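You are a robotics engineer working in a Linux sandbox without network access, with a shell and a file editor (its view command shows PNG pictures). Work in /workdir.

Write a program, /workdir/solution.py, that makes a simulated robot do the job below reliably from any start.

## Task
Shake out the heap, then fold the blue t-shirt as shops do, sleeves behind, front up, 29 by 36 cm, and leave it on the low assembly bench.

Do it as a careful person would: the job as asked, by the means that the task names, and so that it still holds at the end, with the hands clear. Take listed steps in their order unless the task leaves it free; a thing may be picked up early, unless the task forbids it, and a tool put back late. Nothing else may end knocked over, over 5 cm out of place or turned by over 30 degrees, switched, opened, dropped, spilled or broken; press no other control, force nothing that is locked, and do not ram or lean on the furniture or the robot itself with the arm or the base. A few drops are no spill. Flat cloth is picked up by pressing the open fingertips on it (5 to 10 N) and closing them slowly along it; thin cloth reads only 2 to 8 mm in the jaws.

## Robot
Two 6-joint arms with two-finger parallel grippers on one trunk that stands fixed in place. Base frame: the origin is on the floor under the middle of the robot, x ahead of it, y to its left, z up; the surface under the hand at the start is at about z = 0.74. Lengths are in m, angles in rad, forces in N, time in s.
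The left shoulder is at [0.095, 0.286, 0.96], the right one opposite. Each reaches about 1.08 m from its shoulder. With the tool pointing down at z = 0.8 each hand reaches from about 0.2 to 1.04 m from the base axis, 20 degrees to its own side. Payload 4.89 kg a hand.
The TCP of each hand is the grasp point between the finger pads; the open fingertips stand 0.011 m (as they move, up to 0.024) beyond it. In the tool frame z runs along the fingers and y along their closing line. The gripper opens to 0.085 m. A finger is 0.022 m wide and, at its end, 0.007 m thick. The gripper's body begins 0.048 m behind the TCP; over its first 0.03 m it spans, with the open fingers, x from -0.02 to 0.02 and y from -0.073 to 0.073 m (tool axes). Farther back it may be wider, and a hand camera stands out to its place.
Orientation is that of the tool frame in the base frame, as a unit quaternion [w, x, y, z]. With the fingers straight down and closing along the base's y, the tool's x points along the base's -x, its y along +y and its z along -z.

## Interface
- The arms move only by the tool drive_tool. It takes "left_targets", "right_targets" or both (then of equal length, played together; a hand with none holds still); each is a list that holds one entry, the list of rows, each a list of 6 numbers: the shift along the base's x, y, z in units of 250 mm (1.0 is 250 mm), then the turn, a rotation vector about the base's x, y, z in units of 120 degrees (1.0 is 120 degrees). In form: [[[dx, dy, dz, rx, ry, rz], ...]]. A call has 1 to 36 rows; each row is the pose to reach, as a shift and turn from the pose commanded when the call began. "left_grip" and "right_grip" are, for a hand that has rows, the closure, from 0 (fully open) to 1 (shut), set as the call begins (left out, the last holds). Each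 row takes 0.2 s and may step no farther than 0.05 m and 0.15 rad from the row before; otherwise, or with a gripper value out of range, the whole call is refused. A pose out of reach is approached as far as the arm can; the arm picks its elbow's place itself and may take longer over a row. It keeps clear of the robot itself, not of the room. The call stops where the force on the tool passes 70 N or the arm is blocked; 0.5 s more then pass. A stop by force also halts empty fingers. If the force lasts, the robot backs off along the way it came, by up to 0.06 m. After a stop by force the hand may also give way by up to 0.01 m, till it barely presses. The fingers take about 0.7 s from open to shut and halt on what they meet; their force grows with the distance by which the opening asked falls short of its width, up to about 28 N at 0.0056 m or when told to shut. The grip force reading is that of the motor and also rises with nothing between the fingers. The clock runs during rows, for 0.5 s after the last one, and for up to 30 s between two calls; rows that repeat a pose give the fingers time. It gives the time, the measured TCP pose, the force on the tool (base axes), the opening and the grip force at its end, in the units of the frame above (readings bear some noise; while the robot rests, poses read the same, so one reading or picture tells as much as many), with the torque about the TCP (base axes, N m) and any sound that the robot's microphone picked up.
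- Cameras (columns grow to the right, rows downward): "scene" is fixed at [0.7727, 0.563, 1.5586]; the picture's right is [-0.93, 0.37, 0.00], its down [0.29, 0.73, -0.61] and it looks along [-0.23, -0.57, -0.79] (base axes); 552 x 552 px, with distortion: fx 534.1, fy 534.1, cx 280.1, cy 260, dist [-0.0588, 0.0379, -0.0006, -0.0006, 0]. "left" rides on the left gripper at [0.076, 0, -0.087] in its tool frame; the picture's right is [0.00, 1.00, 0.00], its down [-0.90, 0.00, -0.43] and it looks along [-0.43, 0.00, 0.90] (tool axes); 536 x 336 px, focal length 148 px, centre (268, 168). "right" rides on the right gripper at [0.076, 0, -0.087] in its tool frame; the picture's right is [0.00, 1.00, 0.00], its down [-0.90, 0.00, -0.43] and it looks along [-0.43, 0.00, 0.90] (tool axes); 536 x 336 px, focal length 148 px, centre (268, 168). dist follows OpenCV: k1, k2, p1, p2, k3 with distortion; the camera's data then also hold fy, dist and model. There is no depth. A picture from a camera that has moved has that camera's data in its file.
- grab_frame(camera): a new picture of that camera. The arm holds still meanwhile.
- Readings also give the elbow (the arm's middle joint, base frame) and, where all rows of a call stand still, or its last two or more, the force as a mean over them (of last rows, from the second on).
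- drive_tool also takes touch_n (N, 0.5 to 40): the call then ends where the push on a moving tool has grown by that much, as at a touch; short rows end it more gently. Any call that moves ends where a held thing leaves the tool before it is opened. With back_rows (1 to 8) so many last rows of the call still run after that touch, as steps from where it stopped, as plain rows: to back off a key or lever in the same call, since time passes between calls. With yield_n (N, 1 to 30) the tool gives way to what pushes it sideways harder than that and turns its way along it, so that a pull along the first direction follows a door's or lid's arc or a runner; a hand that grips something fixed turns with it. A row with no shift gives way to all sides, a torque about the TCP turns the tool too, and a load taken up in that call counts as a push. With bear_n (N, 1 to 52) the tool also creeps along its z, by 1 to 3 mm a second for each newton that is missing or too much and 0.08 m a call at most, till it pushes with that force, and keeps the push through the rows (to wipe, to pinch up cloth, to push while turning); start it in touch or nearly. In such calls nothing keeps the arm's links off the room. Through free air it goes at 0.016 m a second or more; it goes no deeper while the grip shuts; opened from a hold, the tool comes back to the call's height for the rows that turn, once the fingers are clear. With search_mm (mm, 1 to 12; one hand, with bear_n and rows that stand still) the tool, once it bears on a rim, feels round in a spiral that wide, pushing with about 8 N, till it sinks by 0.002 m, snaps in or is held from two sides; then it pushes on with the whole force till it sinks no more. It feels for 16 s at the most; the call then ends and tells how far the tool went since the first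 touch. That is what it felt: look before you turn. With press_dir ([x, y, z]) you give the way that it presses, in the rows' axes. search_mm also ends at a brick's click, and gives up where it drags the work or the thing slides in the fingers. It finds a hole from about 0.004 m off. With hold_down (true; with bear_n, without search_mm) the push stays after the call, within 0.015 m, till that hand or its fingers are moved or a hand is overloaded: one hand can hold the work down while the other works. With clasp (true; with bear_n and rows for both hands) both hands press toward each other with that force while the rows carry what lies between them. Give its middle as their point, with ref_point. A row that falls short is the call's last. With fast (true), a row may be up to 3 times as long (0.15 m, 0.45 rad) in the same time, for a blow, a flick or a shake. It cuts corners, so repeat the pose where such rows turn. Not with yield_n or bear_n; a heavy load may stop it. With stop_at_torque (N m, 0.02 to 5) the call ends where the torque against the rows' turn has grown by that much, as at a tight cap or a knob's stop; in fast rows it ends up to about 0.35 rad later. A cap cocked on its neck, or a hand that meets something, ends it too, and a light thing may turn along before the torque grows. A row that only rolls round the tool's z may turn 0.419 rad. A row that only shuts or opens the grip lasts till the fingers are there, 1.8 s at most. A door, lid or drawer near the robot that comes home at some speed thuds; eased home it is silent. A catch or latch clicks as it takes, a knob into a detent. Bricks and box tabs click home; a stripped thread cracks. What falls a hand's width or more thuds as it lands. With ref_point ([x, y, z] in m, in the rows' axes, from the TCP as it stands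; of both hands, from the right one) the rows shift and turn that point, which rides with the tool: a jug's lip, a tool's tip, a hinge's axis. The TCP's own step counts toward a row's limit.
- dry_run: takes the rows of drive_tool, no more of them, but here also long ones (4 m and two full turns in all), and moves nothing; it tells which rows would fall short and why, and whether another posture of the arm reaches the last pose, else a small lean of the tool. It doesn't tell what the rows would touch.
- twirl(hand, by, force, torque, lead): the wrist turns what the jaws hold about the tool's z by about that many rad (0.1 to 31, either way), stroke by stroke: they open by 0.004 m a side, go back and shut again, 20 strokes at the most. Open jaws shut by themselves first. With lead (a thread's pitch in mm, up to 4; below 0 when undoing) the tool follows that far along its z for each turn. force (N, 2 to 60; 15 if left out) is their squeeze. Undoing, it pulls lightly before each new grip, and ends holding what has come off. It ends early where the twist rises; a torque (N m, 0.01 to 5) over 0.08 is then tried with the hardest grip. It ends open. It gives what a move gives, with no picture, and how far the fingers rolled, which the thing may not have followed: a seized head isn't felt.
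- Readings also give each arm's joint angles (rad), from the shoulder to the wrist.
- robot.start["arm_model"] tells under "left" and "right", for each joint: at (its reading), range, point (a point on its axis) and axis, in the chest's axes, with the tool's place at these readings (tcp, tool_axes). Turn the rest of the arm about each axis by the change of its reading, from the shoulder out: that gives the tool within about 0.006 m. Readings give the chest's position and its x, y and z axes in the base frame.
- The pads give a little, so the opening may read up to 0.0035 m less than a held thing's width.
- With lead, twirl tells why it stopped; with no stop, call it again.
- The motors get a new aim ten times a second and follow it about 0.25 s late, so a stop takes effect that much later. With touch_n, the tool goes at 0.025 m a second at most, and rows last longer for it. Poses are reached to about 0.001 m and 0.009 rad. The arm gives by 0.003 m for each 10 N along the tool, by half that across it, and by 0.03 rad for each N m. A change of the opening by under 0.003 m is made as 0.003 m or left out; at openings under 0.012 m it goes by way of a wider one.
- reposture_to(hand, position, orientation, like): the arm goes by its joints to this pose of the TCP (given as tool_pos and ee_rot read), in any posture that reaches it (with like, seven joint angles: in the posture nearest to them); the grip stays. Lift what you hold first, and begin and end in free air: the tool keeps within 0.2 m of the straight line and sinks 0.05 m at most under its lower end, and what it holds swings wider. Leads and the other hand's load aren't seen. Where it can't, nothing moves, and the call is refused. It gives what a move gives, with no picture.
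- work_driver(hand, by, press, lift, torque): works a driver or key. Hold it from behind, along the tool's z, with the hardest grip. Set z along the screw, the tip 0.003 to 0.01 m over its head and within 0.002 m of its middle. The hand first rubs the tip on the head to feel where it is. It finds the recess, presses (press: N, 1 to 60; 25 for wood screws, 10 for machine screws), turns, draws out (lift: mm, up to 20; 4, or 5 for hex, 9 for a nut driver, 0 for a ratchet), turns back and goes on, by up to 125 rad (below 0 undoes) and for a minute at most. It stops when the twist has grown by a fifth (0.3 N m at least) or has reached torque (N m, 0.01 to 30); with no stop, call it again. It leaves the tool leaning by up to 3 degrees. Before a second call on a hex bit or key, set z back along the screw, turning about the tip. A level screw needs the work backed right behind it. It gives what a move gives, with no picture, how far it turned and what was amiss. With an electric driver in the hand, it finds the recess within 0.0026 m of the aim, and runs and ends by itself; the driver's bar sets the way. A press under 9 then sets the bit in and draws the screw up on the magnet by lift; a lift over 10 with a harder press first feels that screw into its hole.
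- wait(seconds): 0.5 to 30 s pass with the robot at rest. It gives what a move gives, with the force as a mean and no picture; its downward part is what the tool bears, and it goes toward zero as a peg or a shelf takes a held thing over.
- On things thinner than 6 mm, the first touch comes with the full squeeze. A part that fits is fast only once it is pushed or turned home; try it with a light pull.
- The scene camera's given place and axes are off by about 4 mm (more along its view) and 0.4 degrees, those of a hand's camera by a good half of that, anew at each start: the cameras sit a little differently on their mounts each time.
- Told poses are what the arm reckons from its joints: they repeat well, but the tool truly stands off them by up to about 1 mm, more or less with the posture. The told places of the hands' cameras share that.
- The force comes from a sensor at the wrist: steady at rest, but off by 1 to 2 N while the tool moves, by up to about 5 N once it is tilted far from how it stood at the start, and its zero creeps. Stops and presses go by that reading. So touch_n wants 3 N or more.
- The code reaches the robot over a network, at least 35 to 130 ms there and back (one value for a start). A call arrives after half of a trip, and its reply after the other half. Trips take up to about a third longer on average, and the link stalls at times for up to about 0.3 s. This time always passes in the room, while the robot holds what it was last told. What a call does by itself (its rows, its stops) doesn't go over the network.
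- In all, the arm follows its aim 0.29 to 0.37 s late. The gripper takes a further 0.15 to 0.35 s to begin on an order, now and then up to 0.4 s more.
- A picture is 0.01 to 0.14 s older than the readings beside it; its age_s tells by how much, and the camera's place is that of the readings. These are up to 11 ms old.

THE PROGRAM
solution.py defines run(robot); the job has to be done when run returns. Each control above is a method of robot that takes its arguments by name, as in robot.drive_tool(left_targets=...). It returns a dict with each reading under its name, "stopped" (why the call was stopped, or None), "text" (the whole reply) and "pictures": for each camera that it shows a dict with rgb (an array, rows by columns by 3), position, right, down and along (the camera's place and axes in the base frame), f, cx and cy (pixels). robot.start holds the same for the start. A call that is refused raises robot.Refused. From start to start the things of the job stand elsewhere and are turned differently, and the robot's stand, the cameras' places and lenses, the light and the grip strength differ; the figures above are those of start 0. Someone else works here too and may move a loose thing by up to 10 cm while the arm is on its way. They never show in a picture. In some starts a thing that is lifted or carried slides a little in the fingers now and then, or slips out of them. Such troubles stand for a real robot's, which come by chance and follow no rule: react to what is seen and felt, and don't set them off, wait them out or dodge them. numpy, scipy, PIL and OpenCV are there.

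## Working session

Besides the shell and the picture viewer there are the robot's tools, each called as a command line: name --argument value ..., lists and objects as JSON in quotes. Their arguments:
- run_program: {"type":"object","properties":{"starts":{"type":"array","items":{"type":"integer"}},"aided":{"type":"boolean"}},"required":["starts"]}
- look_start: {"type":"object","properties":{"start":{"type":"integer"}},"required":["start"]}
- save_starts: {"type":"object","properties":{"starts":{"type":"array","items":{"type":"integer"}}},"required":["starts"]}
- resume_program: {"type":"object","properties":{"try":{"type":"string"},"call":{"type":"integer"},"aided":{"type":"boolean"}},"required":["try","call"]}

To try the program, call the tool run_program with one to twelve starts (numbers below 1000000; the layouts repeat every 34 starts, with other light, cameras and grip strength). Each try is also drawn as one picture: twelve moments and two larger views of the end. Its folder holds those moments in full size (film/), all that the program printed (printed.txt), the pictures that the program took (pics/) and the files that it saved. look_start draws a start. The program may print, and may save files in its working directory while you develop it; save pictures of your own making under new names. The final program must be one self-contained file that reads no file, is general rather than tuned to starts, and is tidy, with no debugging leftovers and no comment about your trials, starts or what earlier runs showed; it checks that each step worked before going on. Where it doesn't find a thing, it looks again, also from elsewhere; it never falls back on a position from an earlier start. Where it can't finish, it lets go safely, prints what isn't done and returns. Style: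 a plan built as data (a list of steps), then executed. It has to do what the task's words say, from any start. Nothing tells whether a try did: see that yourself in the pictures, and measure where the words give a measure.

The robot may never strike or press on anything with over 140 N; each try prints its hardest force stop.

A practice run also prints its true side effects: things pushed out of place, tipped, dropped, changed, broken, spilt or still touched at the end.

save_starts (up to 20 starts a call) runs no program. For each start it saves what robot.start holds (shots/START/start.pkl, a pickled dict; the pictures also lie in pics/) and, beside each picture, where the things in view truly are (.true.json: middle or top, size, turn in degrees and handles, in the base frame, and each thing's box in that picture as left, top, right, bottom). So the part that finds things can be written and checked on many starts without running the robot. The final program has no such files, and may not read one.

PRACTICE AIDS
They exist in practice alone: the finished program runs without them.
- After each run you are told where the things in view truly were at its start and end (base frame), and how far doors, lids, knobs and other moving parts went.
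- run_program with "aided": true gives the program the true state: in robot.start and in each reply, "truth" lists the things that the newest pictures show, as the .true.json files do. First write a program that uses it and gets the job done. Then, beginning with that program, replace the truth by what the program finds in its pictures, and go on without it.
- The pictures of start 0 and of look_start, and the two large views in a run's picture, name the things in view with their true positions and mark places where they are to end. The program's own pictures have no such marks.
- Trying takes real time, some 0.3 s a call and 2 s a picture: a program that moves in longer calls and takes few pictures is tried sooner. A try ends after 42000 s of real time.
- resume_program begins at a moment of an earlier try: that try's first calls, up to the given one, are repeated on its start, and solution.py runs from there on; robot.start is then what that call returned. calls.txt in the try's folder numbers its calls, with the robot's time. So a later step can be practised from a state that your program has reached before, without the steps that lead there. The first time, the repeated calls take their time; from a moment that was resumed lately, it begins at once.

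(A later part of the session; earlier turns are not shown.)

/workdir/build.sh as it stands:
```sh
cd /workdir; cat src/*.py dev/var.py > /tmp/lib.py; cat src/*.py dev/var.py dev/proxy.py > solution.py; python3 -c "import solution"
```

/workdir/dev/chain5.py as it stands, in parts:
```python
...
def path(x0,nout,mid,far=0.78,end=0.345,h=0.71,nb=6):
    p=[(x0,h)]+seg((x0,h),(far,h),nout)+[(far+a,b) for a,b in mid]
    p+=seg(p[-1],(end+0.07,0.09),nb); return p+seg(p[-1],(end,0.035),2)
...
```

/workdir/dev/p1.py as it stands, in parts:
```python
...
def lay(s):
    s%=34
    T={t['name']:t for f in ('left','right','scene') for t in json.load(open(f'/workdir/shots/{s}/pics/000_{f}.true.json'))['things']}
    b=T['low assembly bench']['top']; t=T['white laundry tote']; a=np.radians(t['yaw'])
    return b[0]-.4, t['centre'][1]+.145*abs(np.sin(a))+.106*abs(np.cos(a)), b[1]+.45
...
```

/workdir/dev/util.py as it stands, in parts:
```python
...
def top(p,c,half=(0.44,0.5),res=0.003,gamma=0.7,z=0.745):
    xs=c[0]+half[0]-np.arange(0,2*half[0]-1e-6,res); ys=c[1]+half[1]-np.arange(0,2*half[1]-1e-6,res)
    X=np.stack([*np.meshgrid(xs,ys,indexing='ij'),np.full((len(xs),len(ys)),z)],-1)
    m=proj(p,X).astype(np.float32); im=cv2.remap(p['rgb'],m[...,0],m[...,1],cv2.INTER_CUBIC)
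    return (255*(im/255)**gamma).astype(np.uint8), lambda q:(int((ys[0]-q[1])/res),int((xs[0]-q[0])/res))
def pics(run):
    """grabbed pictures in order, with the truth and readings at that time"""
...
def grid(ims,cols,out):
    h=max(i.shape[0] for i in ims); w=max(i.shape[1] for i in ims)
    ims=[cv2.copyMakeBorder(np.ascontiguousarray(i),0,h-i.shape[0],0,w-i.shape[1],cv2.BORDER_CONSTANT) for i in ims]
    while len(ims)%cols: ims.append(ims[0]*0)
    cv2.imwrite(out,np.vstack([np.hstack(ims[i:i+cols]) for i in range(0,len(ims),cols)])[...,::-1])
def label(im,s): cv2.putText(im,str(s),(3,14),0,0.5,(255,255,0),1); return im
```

```bash
cd /workdir; cat dev/s1.py dev/util.py dev/p3.py; for d in keep/011*; do echo $d; ls $d/pics | grep left.png | tr '\n' ' '; echo; grep -E "STEP|sleeve_end" runs/$(basename $d)/log.txt; done; nproc; free -g
```

```text
"""top views of all hand camera pictures of runs: python3 dev/s1.py out cols res run[:n,n..]..."""
import sys; sys.path[:0]=['dev','/tmp','.']
from util import *
import p1
def tops(run,only=None,res=0.0036):
    s=int(run.split('start')[-1].split('_')[0]); x0,ya,yb=p1.lay(s); out=[]
    for p in pics(run):
        if p['cam']=='scene' and not(only and p['n'] in only) or (only and p['n'] not in only): continue
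        if p['cam']=='scene': out.append(label(cv2.resize(p['rgb'],(int(.92/res),int(.92/res)),interpolation=cv2.INTER_AREA),f"{s}:{p['n']}")); continue
        im,f=top(p,(x0+.37,(ya+yb)/2-.02),(.42,.46),res)
        if p['truth']:
            for q,c in zip(p['truth']['own_corners']+[p['truth']['neck']],[(255,0,0)]*2+[(0,255,255)]*2+[(255,255,0)]): cv2.circle(im,f(q),2,c,-1)
        out.append(label(im,f"{s}:{p['n']}"))
    return out
if __name__=='__main__':
    ims=[]
    for a in sys.argv[4:]:
        r,_,o=a.partition(':'); ims+=tops('keep/'+r,[int(x) for x in o.split(',')] if o else None,float(sys.argv[3]))
    grid(ims,int(sys.argv[2]),sys.argv[1]); print(len(ims))
import json,glob,pickle,os,numpy as np,cv2
def load(f):
    p=json.load(open(f[:-4]+'.json')); p['rgb']=cv2.imread(f)[...,::-1].copy(); p['file']=f; return p
def proj(p,X):
    d=np.asarray(X,float)-p['position']; z=np.maximum(d@np.array(p['along']),1e-3); x=d@np.array(p['right'])/z; y=d@np.array(p['down'])/z
    if 'dist' in p:
        k1,k2,p1,p2,k3=p['dist']; r=x*x+y*y; s=1+k1*r+k2*r*r+k3*r**3
        x,y=x*s+2*p1*x*y+p2*(r+2*x*x),y*s+p1*(r+2*y*y)+2*p2*x*y
    return np.stack([p['cx']-.5+p['f']*x,p['cy']-.5+p.get('fy',p['f'])*y],-1)
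def top(p,c,half=(0.44,0.5),res=0.003,gamma=0.7,z=0.745):
    xs=c[0]+half[0]-np.arange(0,2*half[0]-1e-6,res); ys=c[1]+half[1]-np.arange(0,2*half[1]-1e-6,res)
    X=np.stack([*np.meshgrid(xs,ys,indexing='ij'),np.full((len(xs),len(ys)),z)],-1)
    m=proj(p,X).astype(np.float32); im=cv2.remap(p['rgb'],m[...,0],m[...,1],cv2.INTER_CUBIC)
    return (255*(im/255)**gamma).astype(np.uint8), lambda q:(int((ys[0]-q[1])/res),int((xs[0]-q[0])/res))
def pics(run):
    """grabbed pictures in order, with the truth and readings at that time"""
    fs=[f for f in sorted(glob.glob(run+'/pics/*.png'),key=lambda f:int(os.path.basename(f).split('_')[0])) if not os.path.basename(f).startswith('000')]
    rec=pickle.load(open(run+'/rec.pkl','rb')); out=[]; st=rec[0][3]; i=0
    for n,name,kw,res in rec:
        if 'left_tool_pos' in res: st=res
        if name=='grab_frame':
            while not fs[i].endswith(kw['camera']+'.png'): i+=1
            p=load(fs[i]); i+=1; p['n']=n; p['cam']=kw['camera']; p['st']=st
            p['truth']=next((t for t in res.get('truth') or [] if 'shirt' in t['name']),None); out.append(p)
    return out
def bench(run):
    s=int(run.rstrip('/').split('start')[-1].split('_')[0])%34
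    return json.load(open(f'/workdir/shots/{s}/pics/000_left.true.json'))['things'][0]['top']
def grid(ims,cols,out):
    h=max(i.shape[0] for i in ims); w=max(i.shape[1] for i in ims)
    ims=[cv2.copyMakeBorder(np.ascontiguousarray(i),0,h-i.shape[0],0,w-i.shape[1],cv2.BORDER_CONSTANT) for i in ims]
    while len(ims)%cols: ims.append(ims[0]*0)
    cv2.imwrite(out,np.vstack([np.hstack(ims[i:i+cols]) for i in range(0,len(ims),cols)])[...,::-1])
def label(im,s): cv2.putText(im,str(s),(3,14),0,0.5,(255,255,0),1); return im
import sys,time; sys.path[:0]=['dev','/tmp','.']
from p1 import *
from collections import Counter
def decide(v,L):
    sz=S.packet_size(v)
    if sz: return 'DONE %.3f %.3f'%sz,{}
    st,m=S.next_step(v,L,Counter()); return st.build.__name__,m[0][1]
def draw(v,ps,L,name,spots):
    im=show(v,ps,L)
    for h,q in spots.items(): cv2.circle(im,(im.shape[1]-1-int(round((q[1]+.6)/S.CELL)),im.shape[0]-1-int(round((q[0]-.1)/S.CELL))),3,(255,0,0) if h=='left' else (0,255,0),-1)
    return label(im[35:,70:-100].copy(),name)
if __name__=='__main__':
  ims=[]
  for s in (0,1,4,9,13,15,17,18,21,22,23,32):
    for p in pics(f'runs/005_start{s}'):
        if p['n'] in (2,44,60):
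            t=time.time(); v=S.View([p]); L=v.lane(lay(s)[0]); n,sp=decide(v,L); sh=S.Sheet(v)
            print(s,p['n'],n,(np.array([L.right,L.left])-lay(s)[1:]).round(3),'w%.3f l%.3f'%(sh.end_width,sh.length),sh.has_square_end(),None if sh.print is None else sh.print.round(3),round(time.time()-t,2))
            ims.append(draw(v,[p],L,f'{s} {n}',sp))
  for f in ('098','113','127'):
    p=load(f'runs/009_start13/pics/{f}_left.png'); v=S.View([p]); L=S.Lane(*lay(13)); n,sp=decide(v,L); sh=S.Sheet(v); print(f,n,sp,sh.end_width,sh.length,sh.has_square_end(),sh.print,sh.widths(.05,sh.length-.1).round(3)); ims.append(draw(v,[p],L,n,sp))
  grid(ims,8,'v/a.png')
keep/011_start12
000_left.png 002_left.png 030_left.png 033_left.png 050_left.png 065_left.png 079_left.png 094_left.png 107_left.png 120_left.png 130_left.png 
   # STEP shake out the heap [0.232 0.058 0.824] area 0.044 print False
   # sleeve_end mine 0 true 0 [0.852 0.883]
   # STEP spread the sleeves [0.232 0.062 0.824] area 0.185 print True
   # STEP turn the front up [0.232 0.065 0.824] area 0.242 print False
   # STEP lay the shirt flat [0.232 0.058 0.824] area 0.288 print True
   # STEP fold the right side behind [0.232 0.061 0.82 ] area 0.302 print True
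   # STEP fold the left side behind [0.232 0.061 0.824] area 0.236 print True
   # STEP fold the hem behind [0.232 0.065 0.824] area 0.175 print True
   # STEP shake out the heap [0.232 0.055 0.824] area 0.115 print True
keep/011_start17
000_left.png 002_left.png 030_left.png 032_left.png 060_left.png 088_left.png 104_left.png 117_left.png 130_left.png 143_left.png 
   # STEP shake out the heap [ 0.28  -0.053  0.728] area 0.043 print False
   # STEP shake out the heap [ 0.28  -0.053  0.728] area 0.138 print False
   # STEP shake out the heap [ 0.28  -0.042  0.728] area 0.123 print False
   # sleeve_end mine 0 true 0 [0.827 0.845]
   # STEP spread the sleeves [ 0.28  -0.053  0.728] area 0.196 print False
   # STEP turn the front up [ 0.28  -0.042  0.728] area 0.255 print False
   # STEP turn the front up [ 0.28  -0.049  0.728] area 0.288 print False
keep/011_start2
000_left.png 002_left.png 031_left.png 033_left.png 051_left.png 053_left.png 065_left.png 067_left.png 095_left.png 097_left.png 109_left.png 123_left.png 134_left.png 145_left.png 147_left.png 
   # STEP shake out the heap [0.236 0.015 0.828] area 0.043 print False
   # sleeve_end mine 0 true 1 [0.769 0.815]
   # STEP spread the sleeves [0.236 0.02  0.828] area 0.165 print False
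   # STEP spread the sleeves [0.236 0.021 0.832] area 0.226 print False
   # STEP shake out the heap [0.236 0.017 0.828] area 0.225 print False
   # STEP lay the shirt flat [0.236 0.02  0.832] area 0.277 print True
   # STEP lay the shirt flat [0.236 0.021 0.828] area 0.274 print True
   # STEP fold the right side behind [0.236 0.017 0.832] area 0.322 print True
   # STEP fold the left side behind [0.236 0.024 0.828] area 0.245 print True
   # STEP shake out the heap [0.236 0.021 0.828] area 0.191 print True
keep/011_start25
000_left.png 002_left.png 031_left.png 048_left.png 063_left.png 078_left.png 092_left.png 107_left.png 122_left.png 136_left.png 147_left.png 160_left.png 
   # STEP shake out the heap [0.236 0.069 0.832] area 0.046 print False
   # sleeve_end mine 0 true 1 [0.779 0.846]
   # STEP spread the sleeves [0.236 0.081 0.832] area 0.17 print False
   # STEP turn the front up [0.236 0.078 0.832] area 0.267 print False
   # STEP turn the front up [0.236 0.081 0.832] area 0.273 print False
   # STEP spread the sleeves [0.236 0.077 0.832] area 0.27 print True
   # STEP lay the shirt flat [0.236 0.081 0.832] area 0.304 print True
   # STEP lay the shirt flat [0.236 0.081 0.832] area 0.285 print True
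   # STEP fold the right side behind [0.236 0.077 0.832] area 0.309 print True
   # STEP fold the left side behind [0.236 0.077 0.832] area 0.233 print True
keep/011_start3
000_left.png 002_left.png 030_left.png 032_left.png 049_left.png 051_left.png 066_left.png 081_left.png 094_left.png 109_left.png 123_left.png 136_left.png 149_left.png 151_left.png 161_left.png 
   # STEP shake out the heap [ 0.232 -0.027  0.816] area 0.047 print False
   # sleeve_end mine 0 true 1 [0.774 0.833]
   # STEP spread the sleeves [ 0.232 -0.029  0.816] area 0.168 print False
   # STEP turn the front up [ 0.232 -0.03   0.816] area 0.278 print False
   # STEP turn the front up [ 0.232 -0.026  0.816] area 0.291 print False
   # STEP lay the shirt flat [ 0.232 -0.026  0.816] area 0.238 print True
   # STEP fold the right side behind [ 0.232 -0.022  0.816] area 0.3 print True
   # STEP fold the left side behind [ 0.232 -0.025  0.816] area 0.248 print True
   # STEP fold the hem behind [ 0.232 -0.026  0.816] area 0.171 print True
   # STEP shake out the heap [ 0.232 -0.026  0.816] area 0.123 print True
keep/011_start7
000_left.png 002_left.png 030_left.png 032_left.png 044_left.png 046_left.png 063_left.png 078_left.png 092_left.png 
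   # STEP shake out the heap [ 0.236 -0.003  0.824] area 0.044 print False
   # sleeve_end mine 1 true 0 [0.866 0.842]
   # STEP spread the sleeves [0.236 0.008 0.824] area 0.204 print True
   # sleeve_end mine 0 true 0 [0.839 0.843]
   # STEP spread the sleeves [0.236 0.009 0.824] area 0.206 print True
   # STEP turn the front up [0.236 0.009 0.824] area 0.244 print False
   # STEP shake out the heap [0.236 0.012 0.824] area 0.259 print True
2
               total        used        free      shared  buff/cache   available
Mem:               3           0           3           0           0           3
Swap:              0           0           0
```

```bash
cd /workdir; cat dev/chain4.py dev/chain5.py; cat dev/mock1.py
```

```text
import numpy as np, cv2, pickle
def sim(paths,drag,damp,dts,swing=0,mu=0.6,L=0.65,n=26,lag=0.12,bend=0.02,T=None):
    B=len(paths); dt=0.001; l=L/n; b=lambda v:np.broadcast_to(np.asarray(v,float),(B,)).copy()
    drag,damp,dts,swing,mu,lag,bend=map(b,(drag,damp,dts,swing,mu,lag,bend))
    T=T or max(len(p)*d for p,d in zip(paths,dts))+0.4
    ts=np.arange(0,T,dt); H=np.zeros((len(ts),B,2))
    for i,p in enumerate(paths):
        p=np.array(p); t=np.arange(len(p))*dts[i]
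        for k in range(2): H[:,i,k]=np.interp(ts,t,p[:,k])
    h=H[0].copy(); X=h[:,None]+np.arange(n+1)[None,:,None]*np.array([0,-l]); V=X*0; fr=[]
    V[...,0]=swing[:,None]*np.arange(n+1)/n
    w=np.ones(n+1); w[0]=0; land=np.full((B,3),np.nan); k=(9.81*bend**3/l**4)[:,None,None]
    for i in range(len(ts)):
        h+=(H[i]-h)*dt/lag[:,None]
        t=np.gradient(X,axis=1); t/=np.linalg.norm(t,axis=2,keepdims=True)+1e-9; nr=t[...,::-1]*[1,-1]; vn=(V*nr).sum(2,keepdims=True)
        V-=dt*(drag[:,None,None]*np.abs(vn)*vn*nr+damp[:,None,None]*V); V[...,1]-=9.81*dt
        c=X[:,:-2]-2*X[:,1:-1]+X[:,2:]
        V[:,:-2]-=dt*k*c; V[:,2:]-=dt*k*c; V[:,1:-1]+=2*dt*k*c
        P=X+dt*V; P[:,0]=h
        for it in range(4):
            for o in (0,1):
                a=np.arange(o,n,2); d=P[:,a+1]-P[:,a]; m=np.linalg.norm(d,axis=2,keepdims=True); e=d*(m-l)/m/(w[a]+w[a+1])[None,:,None]
                P[:,a]+=e*w[a][None,:,None]; P[:,a+1]-=e*w[a+1][None,:,None]
        pen=np.maximum(-P[...,1],0); new=(pen[:,-1]>0)&np.isnan(land[:,0]); land[new]=np.c_[P[new,-1,0],V[new,-1,0],np.full(new.sum(),ts[i])]
        P[...,1]+=pen; s=P[...,0]-X[...,0]; P[...,0]-=np.clip(s,-mu[:,None]*pen,mu[:,None]*pen)
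        V=(P-X)/dt; X=P
        if i%100==0: fr.append(X.copy())
    return np.array(fr),land
def rows(run,n):
    rec=pickle.load(open(run+'/rec.pkl','rb')); st=None
    for k,name,kw,res in rec:
        if k==n:
            p0=np.array(st['left_tool_pos']); r=np.array(kw['left_targets'][0])[:,:3]*.25+p0
            return np.r_[[p0],r][:,[0,2]]-[0,.74]
        if 'left_tool_pos' in res: st=res
if __name__=='__main__':
    A=rows('runs/005_start13',56); Bp=rows('runs/011_start7',69); print(A.round(2).tolist()); print(Bp.round(2).tolist())
    cases=[(d,m,dt) for d,m in ((0,.3),(0,1),(0,2),(1,.3),(2,.3),(4,.3),(2,1)) for dt in (.2,.225)]
    for name,p in (('005',A),('011',Bp)):
        fr,land=sim([p]*len(cases),*map(np.array,zip(*cases)))
        for c,X,ld in zip(cases,fr[-1],land): print(name,c,'land',ld.round(2),'tip %.2f max %.2f'%(X[-1,0],X[:,0].max()))
import sys; sys.path[:0]=['dev']
from chain4 import *
def seg(a,b,n): return [tuple(np.array(a)+(np.array(b)-a)*(i+1)/n) for i in range(n)]
def path(x0,nout,mid,far=0.78,end=0.345,h=0.71,nb=6):
    p=[(x0,h)]+seg((x0,h),(far,h),nout)+[(far+a,b) for a,b in mid]
    p+=seg(p[-1],(end+0.07,0.09),nb); return p+seg(p[-1],(end,0.035),2)
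g=np.random.default_rng(0); M=30
base=[(1,.3),(2,.3),(3,.3),(4,.3),(0,2),(2,1)]*5
mod=dict(drag=np.array([b[0] for b in base]),damp=np.array([b[1] for b in base]),dts=g.uniform(.2,.22,M),swing=g.uniform(-.15,.15,M),mu=g.uniform(.5,.9,M),lag=g.uniform(.08,.15,M))
def ev(ps):
    fr,land=sim([p for p in ps for _ in range(M)],**{k:np.tile(v,len(ps)) for k,v in mod.items()})
    X=fr[-1]; tip=X[:,-1,0].reshape(-1,M); tuck=(X[:,:,0].max(1)-X[:,-1,0]).reshape(-1,M)
    return tip,tuck,land.reshape(-1,M,3)
if __name__=='__main__':
  C={}
  for x0,nout in ((0.53,4),(0.36,3),(0.36,4),(0.36,5),(0.48,3)):
    for nm,mid in (('a',[(0,.665),(0,.62),(0,.52),(-.03,.42)]),('b',[(0.01,.69),(0.01,.66),(0.03,.54),(0,.42)]),('c',[(0.01,.70),(0.01,.69),(0.03,.6),(0.03,.47),(0,.37)]),('d',[(0,.70),(-.02,.67),(0.0,.55),(0,.42)]),('e',[(0,.71),(0,.70),(0,.66),(0.03,.54),(0,.42)])):
        C[x0,nout,nm]=path(x0,nout,mid)
  tip,tuck,land=ev(list(C.values()))
  for k,t,u,l in zip(C,tip,tuck,land): print(k,'tip',np.percentile(t,[0,20,50,100]).round(2),'tucked',(u>.01).sum(),'land x %.2f v'%np.median(l[:,0]),np.percentile(l[:,1],[0,50,100]).round(2))
import sys,pickle,json,numpy as np,os,time,cv2
sys.path[:0]=['/tmp','/workdir/dev']; import lib as S
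from scipy.spatial.transform import Rotation as Ro
from scipy import ndimage
from p1 import lay
class M:
    class Refused(Exception): pass
    def __init__(s,n):
        s.start=pickle.load(open(f'/workdir/shots/{n}/start.pkl','rb')); s.st=dict(s.start); s.bad=[]; s.tag=''; s.ya=lay(n)[1]
    def grab_frame(s,camera): return s.st
    def drive_tool(s,**k):
        st=s.st=dict(s.st); PP={}
        for h in S.HANDS:
            if h+'_targets' not in k: continue
            rows=np.array(k[h+'_targets'][0]); assert 1<=len(rows)<=36; p0=np.array(st[h+'_tool_pos']); r0=Ro.from_quat(np.roll(st[h+'_ee_rot'],-1)); p,r=p0,r0; m=3 if k.get('fast') else 1
            for row in rows:
                p1=p0+row[:3]*.25; r1=Ro.from_rotvec(row[3:]*S.ROW_TURN)*r0
                assert np.linalg.norm(p1-p)<=.05*m and (r1*r.inv()).magnitude()<=.15*m
                PP.setdefault(h,[]).append((p1,r1)); p,r=p1,r1
            st[h+'_tool_pos']=p.tolist(); st[h+'_ee_rot']=np.roll(r.as_quat(),1).tolist()
            if h+'_grip' in k: assert 0<=k[h+'_grip']<=1; st[h+'_gripper_width']=max(.004,.085*(1-k[h+'_grip']))
        worst=None
        for i in range(len(rows)):
            q={h:PP[h][i] if h in PP else (np.array(st[h+'_tool_pos']),Ro.from_quat(np.roll(st[h+'_ee_rot'],-1))) for h in S.HANDS}
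            o={h:S.postures(h,*q[h]) for h in S.HANDS}
            c=(np.linalg.norm(o['left'][1][0][:,None]-o['right'][1][0],axis=-1)-S.ARM_RADII[:,None]-S.ARM_RADII).min()
            cr=max(S.crowding(h,q[h][0],Ro.concatenate([q[h][1]]),s.ya)[0] for h in q)
            if (c<0.03 or cr>0.012 or not all(v[0][0] for v in o.values())) and (worst is None or c<worst[0]): worst=(c,f'{s.tag} row{i}/{len(rows)} c={c:.3f} cr={cr:.3f} '+' '.join(f"{h[0]}{(q[h][0]-[0,0,.74]).round(2)}{'' if o[h][0][0] else 'X'}" for h in q))
        if worst: s.bad.append(worst[1])
        if os.environ.get('V'): print(round(st['time_s'],1),s.tag,{h:' '.join('%.1f'%np.arccos(-r.as_matrix()[2,2].clip(-1,1)) for p,r in v) for h,v in PP.items()})
        st['time_s']+=len(rows)*.2+.7
        return st
RV=S.View
def fake(poly,L,pr=None):
    v=RV.__new__(RV); m=np.zeros(S.GRID.shape[:2],np.uint8)
    cv2.fillPoly(m,[np.round((np.array(poly)-S.GRID[0,0])/S.CELL)[:,::-1].astype(np.int32)],1)
    v.cloth=m>0; v.seen=np.ones_like(v.cloth); v.cells=S.GRID[v.cloth]; v.area=len(v.cells)*S.CELL**2; v.outline=S.GRID[v.cloth&~ndimage.binary_erosion(v.cloth)]; v.tree=S.cKDTree(v.cells)
    v.shows_print=pr is not None; v.print=np.array([pr]); v.lane=lambda e:L; v.near_edge=lambda:L.near
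    return v
from collections import Counter
def go(n):
    m=M(n); L=S.Lane(*lay(n)); W=S.Worker(m); x0,ya,yb=lay(n); cur=[None]; S.View=lambda p:cur[0]
    P=lambda pts:[(x0+a,ya+b) for a,b in pts]; hy=yb-.45-.09-ya; xe=min(.62,S.reach_ahead(ya+.08,1.02)-x0); wl=min(.83,yb-ya-.05)
    def shirt(x,y,r,l,top=.675): return P([(x,y-min(r,.235)),(x+.4,y-min(r,.25)),(x+.4,y-r),(x+top-.03-.0*r,y-min(r,.15)),(x+top,y-.075),(x+top,y+.075),(x+top-.03,y+min(l,.15)),(x+.4,y+l),(x+.4,y+min(l,.25)),(x,y+min(l,.235))])
    T=P([(.08,.16),(xe-.15,.16),(xe,.07),(xe,.72),(xe-.15,.63),(.08,.63)])
    states=[('heap',P([(.14,hy+.12),(.2,hy-.08),(.38,hy-.05),(.36,hy+.07)]),None),
      ('triB-left',P([(xe,.07),(.12,.33),(xe-.15,wl-.12),(xe,wl)]),None),('triB-right',P([(xe,.07),(xe-.15,.2),(.12,wl-.26),(xe,wl)]),None),
      ('Tback',T,None),('Tfront',T,(x0+.5,ya+.39)),('flat',shirt(.02,.33,.27,.27),(x0+.457,ya+.33)),('half',shirt(.02,.21,.135,.33),(x0+.457,ya+.21)),('strip',shirt(.02,.22,.135,.135),(x0+.457,ya+.22))]
    out=[]
    for name,poly,pr in states:
        cur[0]=fake(poly,L,pr); m.tag=name+':survey'; t0=W.time(); v=W.survey(); st,moves=S.next_step(v,L,Counter())
        try:
          for mv,*a in moves:
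            m.tag=name+':'+mv.__name__
            if mv.__name__=='pinch_trail_end': e=a[0]+[0,.03]; cur[0]=fake([e,e+[.1,.15],e+[-.1,.15]],L)
            if mv.__name__=='pinch_again': l,r=a[0]['left'],a[0]['right']; cur[0]=fake([l+[.02,-.02],r+[-.02,-.02],r+[.05,.4],l+[0,.4]],L)
            mv(W,*a)
        except S.Setback as e: m.bad.append(f'{m.tag} SETBACK {e}'); W.grips={}
        out.append(f'{st.build.__name__[:10]} {W.time()-t0:.0f}')
    print(n,np.round(lay(n),2),*(out if len(sys.argv)<4 else []))
    for b in m.bad: print('    ',b)
if __name__=='__main__':
  for n in map(int,sys.argv[1:]):
    t=time.time(); go(n)
  print('cpu',time.time()-t)
```

```bash
cd /workdir; sh build.sh; python3 dev/s1.py v/a.png 7 0.0042 011_start12 011_start3 011_start2; python3 dev/s1.py v/b.png 7 0.0042 011_start7 011_start17 011_start25
```

```text
42
33
```

View /workdir/v/a.png

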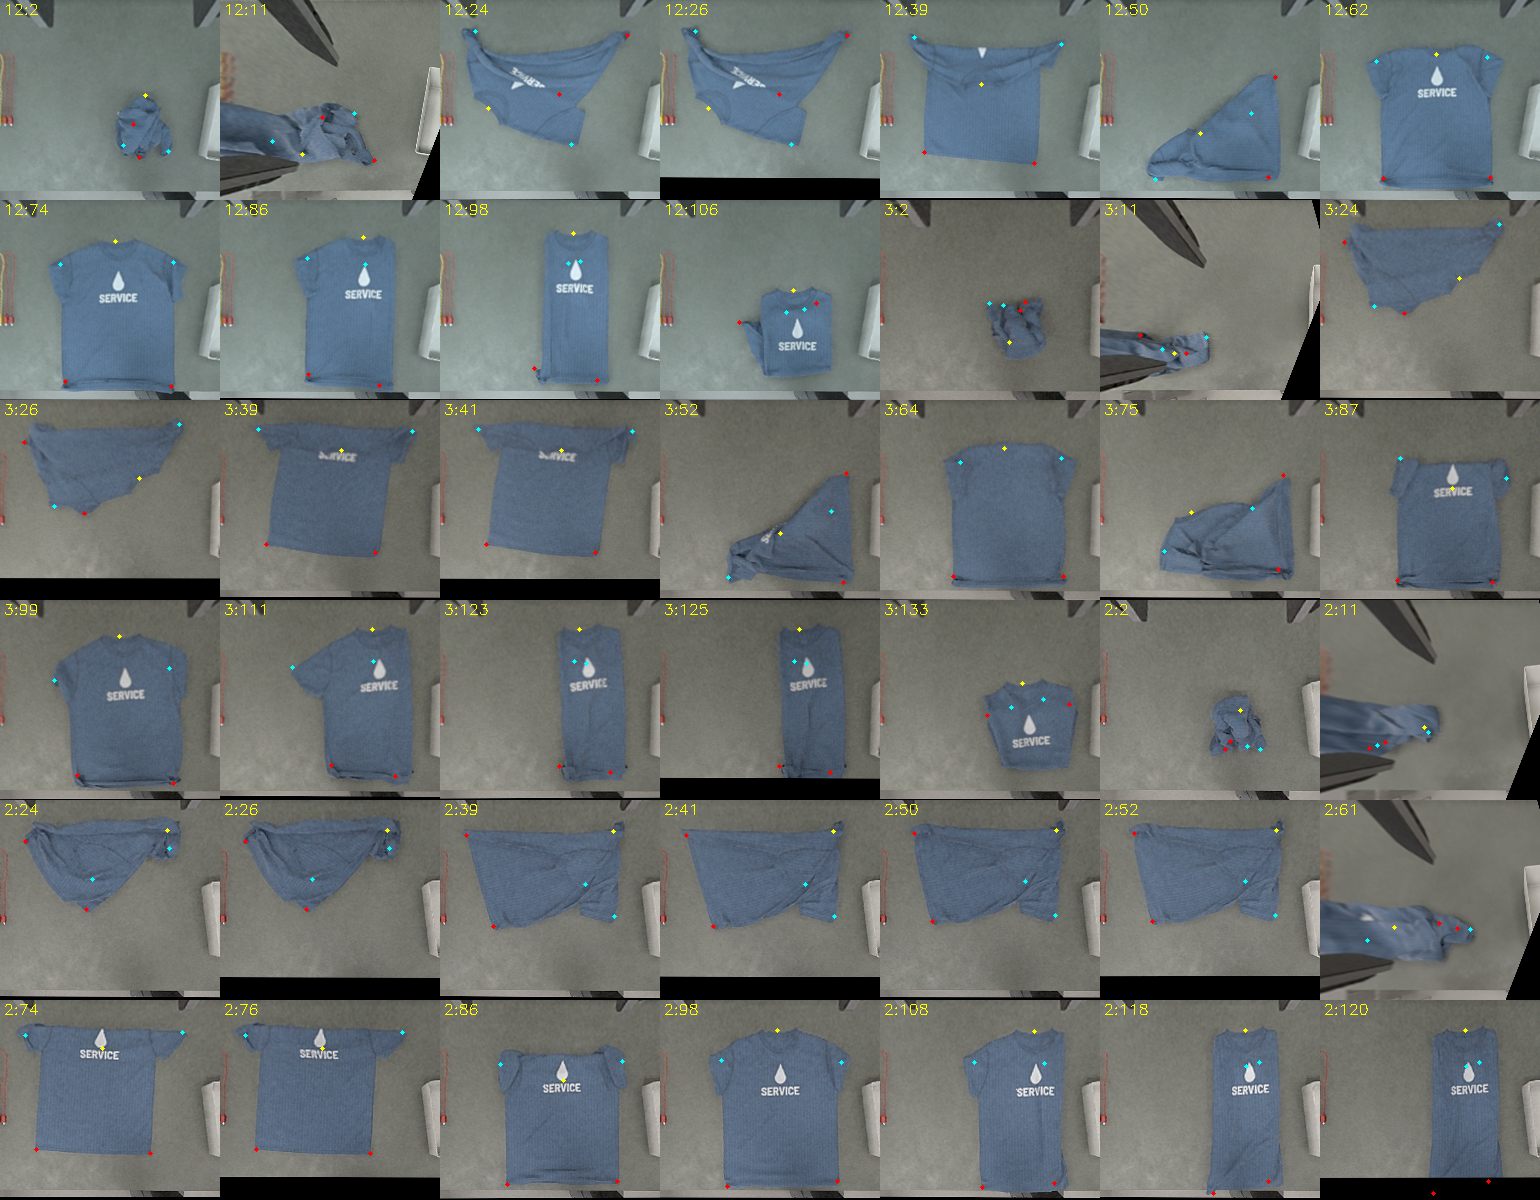

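View /workdir/v/b.png

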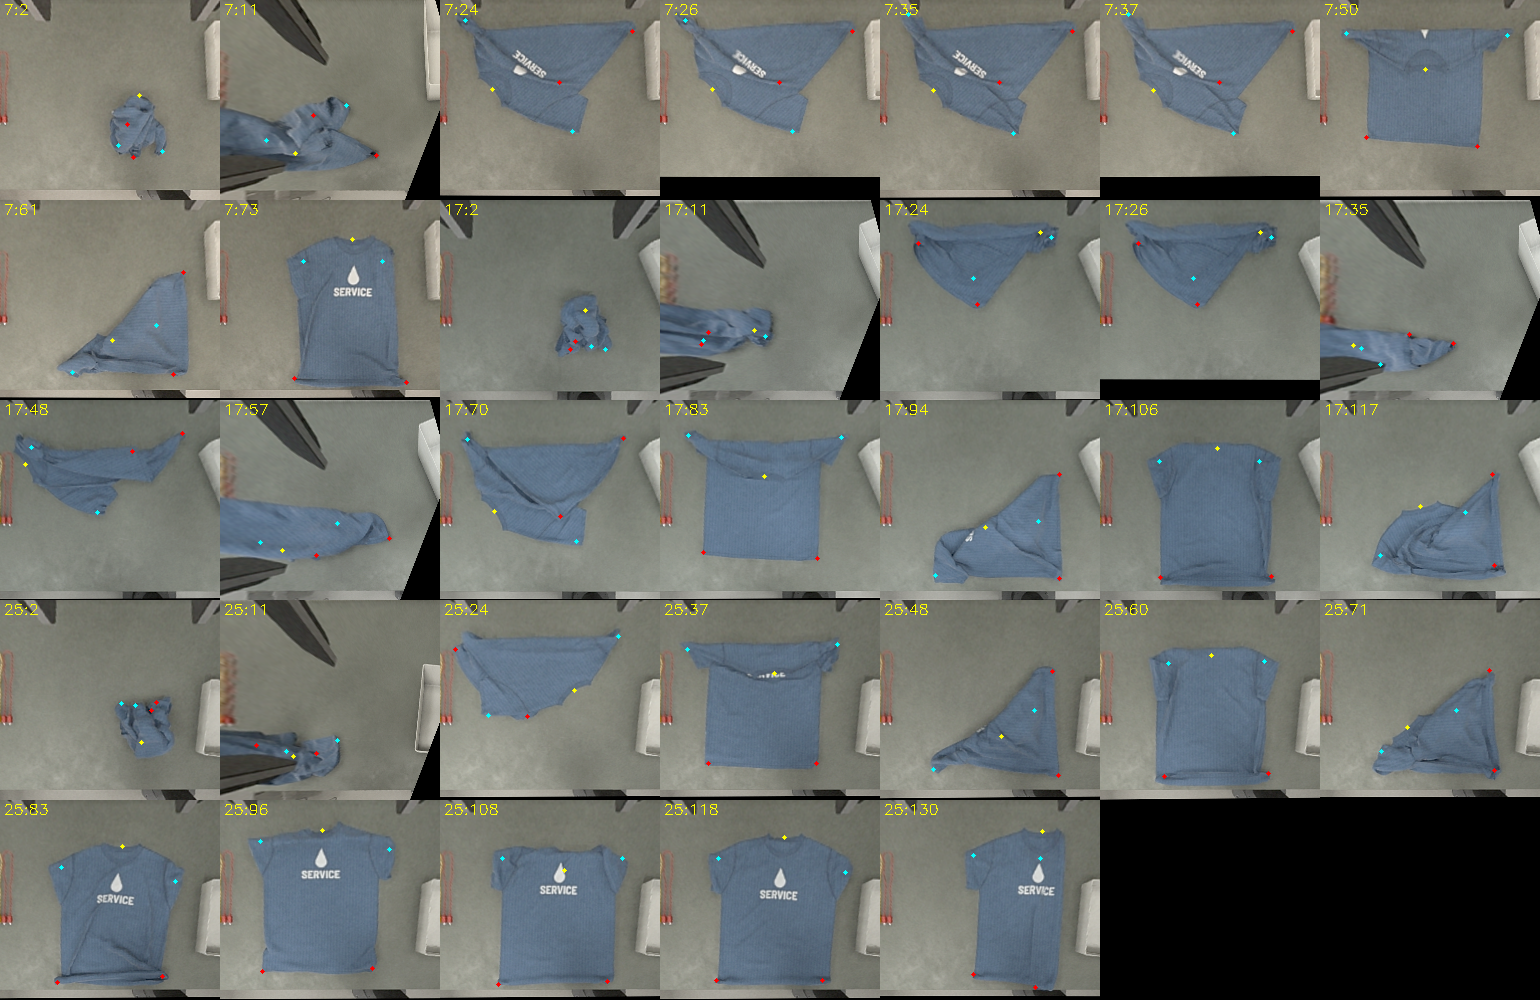

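```bash
cd /workdir; cat > dev/z1.py <<'E'
import sys; sys.path[:0]=['dev','/tmp','.']
from util import *
import p1
ims=[]
for a in sys.argv[4:]:
    r,n,cx,cy=a.split(':'); s=int(r.split('start')[-1].split('_')[0]); x0,ya,yb=p1.lay(s)
    p=[p for p in pics('keep/'+r) if p['n']==int(n)][0]
    hs=float(sys.argv[3])
    im,f=top(p,(x0+float(cx),ya+float(cy)),(hs,hs),hs/190)
    g=im.astype(float); im=np.clip((g-g.mean())*1.8+128,0,255).astype(np.uint8)
    if p['truth']:
        for q,c in zip(p['truth']['own_corners']+[p['truth']['neck']],[(255,0,0)]*2+[(0,255,255)]*2+[(255,255,0)]): cv2.circle(im,f(q),2,c,-1)
        print(a,np.round(p['truth']['own_corners'],3).tolist())
    ims.append(label(im,f'{s}:{n}'))
grid(ims,int(sys.argv[2]),sys.argv[1])
E
python3 dev/z1.py v/a.png 4 0.3 011_start12:50:.27:.3 011_start12:62:.25:.33 011_start17:94:.27:.3 011_start17:106:.25:.33 011_start25:48:.27:.3 011_start25:60:.25:.33 011_start2:108:.25:.25 011_start12:106:.27:.25; grep -n "def pinch" -A22 src_old/*.py | head -80; sed -n 40,75p runs/011_start12/log.txt | cut -c1-200
```

```text
011_start12:50:.27:.3 [[0.701, 0.143, 0.747], [0.281, 0.172, 0.742], [0.273, 0.647, 0.743], [0.547, 0.246, 0.741]]
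011_start12:62:.25:.33 [[0.275, 0.613, 0.752], [0.28, 0.167, 0.759], [0.782, 0.178, 0.757], [0.765, 0.643, 0.76]]
011_start17:94:.27:.3 [[0.324, 0.027, 0.742], [0.762, 0.025, 0.748], [0.564, 0.116, 0.746], [0.338, 0.546, 0.741]]
011_start17:106:.25:.33 [[0.334, 0.059, 0.756], [0.329, 0.524, 0.757], [0.817, 0.529, 0.754], [0.815, 0.11, 0.75]]
011_start25:48:.27:.3 [[0.286, 0.137, 0.742], [0.726, 0.159, 0.742], [0.561, 0.236, 0.741], [0.312, 0.659, 0.741]]
011_start25:60:.25:.33 [[0.296, 0.175, 0.743], [0.282, 0.615, 0.746], [0.758, 0.597, 0.753], [0.767, 0.194, 0.755]]
011_start2:108:.25:.25 [[0.236, 0.428, 0.742], [0.255, 0.129, 0.747], [0.759, 0.168, 0.741], [0.764, 0.463, 0.741]]
011_start12:106:.27:.25 [[0.509, 0.546, 0.742], [0.59, 0.226, 0.754], [0.564, 0.275, 0.754], [0.551, 0.349, 0.746]]
src_old/b_kin.py:51:def pinch_turn(hand, xy, closing, freedom=0.8):
src_old/b_kin.py-52-    """Yaw and lean that put both fingertips on the bench at xy, closing about along a direction."""
src_old/b_kin.py-53-    outward = heading(xy - ARM_BASE[hand][:2])
src_old/b_kin.py-54-    yaws = [(outward + wrap(closing + side + off - outward), off)
src_old/b_kin.py-55-            for side in (-np.pi / 2, np.pi / 2) for off in np.linspace(-freedom, freedom, 9)]
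src_old/b_kin.py-56-    options = [(abs(off) + abs(lean) + 0.2 * abs(yaw - outward), yaw, lean)
src_old/b_kin.py-57-               for yaw, off in yaws for lean in np.linspace(-0.6, 0.6, 9)]
src_old/b_kin.py-58-    for _, yaw, lean in sorted(options):
src_old/b_kin.py-59-        if all(posture(hand, above(xy, height), tool_turn(yaw, lean)) for height in (0.02, 0.1)):
src_old/b_kin.py-60-            return yaw, lean
src_old/b_kin.py-61-    return None
src_old/b_kin.py-62-
src_old/b_kin.py-63-
33 [2952] t=69.0 shake n=8 L(0.290 0.777 1.396) w4.4 F(-0.4 -1.0 -0.8) R(0.289 0.108 1.395) w4.1 F(0.1 0.9 -0.9) 
34 pic scene  (0.11, [[0.293, 0.248, 0.86], [0.292, 0.696, 0.918], [0.307, 0.756, 1.4], [0.29, 0.104, 1.377]], [0.284, 0.45, 1.213])
35 [3096] t=72.4 lay n=13 L(0.849 0.749 0.791) w4.4 F(-0.5 -0.4 0.5) R(0.849 0.136 0.790) w4.1 F(-0.2 -0.3 0.6) 
36 [3152] t=73.9 release n=1 L(0.848 0.749 0.790) w40.5 F(-0.3 -0.3 0.7) R(0.849 0.137 0.790) w39.9 F(-0.1 0.0 0.5) 
37 [3191] t=75.3 release n=3 L(0.848 0.749 0.940) w40.5 F(-0.5 -0.6 -0.1) R(0.849 0.136 0.870) w39.9 F(-0.3 -0.4 0.3) 
38 [3200] t=78.1 survey n=5 L(0.582 0.414 1.359) w85.2 F(-0.4 -0.4 0.8) R(0.420 -0.339 1.100) w85.2 F(0.3 -0.4 0.6) 
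39 pic left survey (0.69, [[0.34, 0.232, 0.742], [0.386, 0.693, 0.742], [0.869, 0.735, 0.741], [0.84, 0.121, 0.753]], [0.669, 0.455, 0.746])
   # STEP turn the front up [0.232 0.065 0.824] area 0.242 print False
   # spots {'left': ([0.405, 0.673], [0.45, 0.03, 0.47, 0.7]), 'right': ([0.359, 0.252], [0.03, 0.44, 0.7, 0.5])}
40 [3247] t=81.8 pinch n=9 L(0.403 0.672 0.768) w50.3 F(0.6 -0.4 0.3) R(0.359 0.252 0.768) w50.3 F(-0.1 0.0 0.5) 
41 [3285] t=83.1 pinch n=3 L(0.403 0.672 0.764) w50.3 F(0.2 -0.1 2.3) R(0.360 0.252 0.763) w50.8 F(-0.1 -0.9 6.4) 
42 [3550] t=88.8 pinch n=1 L(0.403 0.672 0.766) w4.4 F(-0.2 -0.8 7.8) R(0.360 0.252 0.767) w2.4 F(1.5 0.5 6.1) 
43 [3643] t=91.3 lift n=8 L(0.431 0.665 1.288) w4.1 F(-0.3 -0.3 -0.3) R(0.511 0.294 1.286) w2.4 F(-0.5 -0.1 -0.3) 
44 [3685] t=92.6 carry n=3 L(0.432 0.665 1.100) w4.1 F(-0.4 0.0 -0.3) R(0.512 0.296 1.101) w2.4 F(0.0 0.2 0.2) 
45 [3770] t=94.7 lift n=6 L(0.302 0.246 0.899) w4.1 F(0.2 0.4 0.0) R(0.693 0.245 0.899) w2.4 F(-0.8 -0.7 0.5) 
46 [3853] t=96.1 carry n=3 L(0.303 0.166 0.780) w4.1 F(0.5 0.1 0.9) R(0.692 0.165 0.780) w2.4 F(0.0 -0.2 0.1) 
47 [3909] t=97.6 release n=1 L(0.302 0.165 0.780) w39.9 F(-0.1 -0.1 0.0) R(0.692 0.166 0.780) w40.5 F(0.1 -1.0 0.6) 
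48 [3943] t=98.9 release n=3 L(0.302 0.166 0.940) w39.9 F(-0.3 0.0 0.2) R(0.692 0.166 0.870) w40.5 F(0.0 -0.3 0.0) 
49 [3950] t=102.0 pinch_again/survey n=7 L(0.580 0.415 1.359) w85.2 F(-0.2 -0.2 0.1) R(0.421 -0.340 1.101) w85.2 F(-0.2 -0.4 0.3) 
50 pic left pinch_again/survey (0.45, [[0.701, 0.143, 0.747], [0.281, 0.172, 0.742], [0.273, 0.647, 0.743], [0.547, 0.246, 0.741]], [0.464, 0.46, 0.756])
   # spots {'left': ([0.691, 0.167], [0.03, 0.41, 0.64, 0.16]), 'right': ([0.298, 0.157], [0.4, 0.02, 0.49, 0.26])}
51 [4033] t=105.6 pinch_again/pinch n=9 L(0.691 0.167 0.768) w50.3 F(-0.1 -0.1 0.3) R(0.297 0.157 0.768) w50.3 F(0.1 -0.2 0.0) 
52 [4105] t=106.9 pinch_again/pinch n=3 L(0.692 0.167 0.762) w50.3 F(-0.2 -0.5 4.5) R(0.298 0.158 0.763) w50.8 F(-1.0 -0.2 8.1) 
53 [4281] t=109.6 pinch_again/pinch n=1 L(0.692 0.167 0.766) w4.4 F(0.5 0.3 6.3) R(0.298 0.158 0.767) w3.6 F(0.8 0.2 7.2) 
54 [4451] t=112.5 spread/lift n=10 L(0.614 0.587 1.467) w4.1 F(0.6 -1.0 -1.0) R(0.614 0.202 1.467) w3.6 F(-1.2 0.9 -0.1) 
55 [4534] t=114.3 spread/stretch/carry n=2 L(0.614 0.614 1.467) w4.1 F(0.6 -3.4 -0.5) R(0.615 0.175 1.466) w3.6 F(-1.6 3.4 -0.6) 
56 [4581] t=115.2 spread/stretch/carry n=1 L(0.614 0.608 1.466) w4.1 F(0.9 -1.6 -0.6) R(0.615 0.180 1.466) w3.6 F(-1.5 1.7 -0.3) 
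57 pic scene  (0.08, [[0.62, 0.621, 1.449], [0.636, 0.168, 1.449], [0.674, 0.174, 0.931], [0.634, 0.633, 0.926]], [0.624, 0.398, 0.831])
58 [4969] t=121.0 lay n=23 L(0.272 0.609 0.776) w3.6 F(0.3 -1.3 1.2) R(0.272 0.180 0.776) w3.2 F(0.7 0.6 1.0) 
59 [5041] t=122.5 release n=1 L(0.272 0.609 0.776) w39.6 F(-0.3 0.2 0.0) R(0.272 0.180 0.776) w40.5 F(0.4 -0.7 -0.2) 
60 [5078] t=123.8 release n=3 L(0.272 0.608 0.940) w39.6 F(-1.2 0.3 0.0) R(0.271 0.180 0.870) w40.5 F(0.2 -0.9 -0.2) 
61 [5085] t=126.2 survey n=5 L(0.580 0.415 1.360) w85.2 F(-0.2 -0.1 -0.1) R(0.420 -0.339 1.100) w85.2 F(-0.5 -0.8 0.0) 
62 pic left survey (0.81, [[0.275, 0.613, 0.752], [0.28, 0.167, 0.759], [0.782, 0.178, 0.757], [0.765, 0.643, 0.76]], [0.794, 0.391, 0.742])
   # STEP lay the shirt flat [0.232 0.058 0.824] area 0.288 print True
   # spots {'left': ([0.271, 0.604], [0.01, 0.44, 0.67, 0.5]), 'right': ([0.268, 0.183], [0.43, 0.02, 0.51, 0.68])}
63 [5115] t=129.1 pinch n=9 L(0.270 0.604 0.768) w50.3 F(-1.7 0.3 0.9) R(0.269 0.182 0.768) w50.3 F(-0.1 -0.4 0.3) 
```

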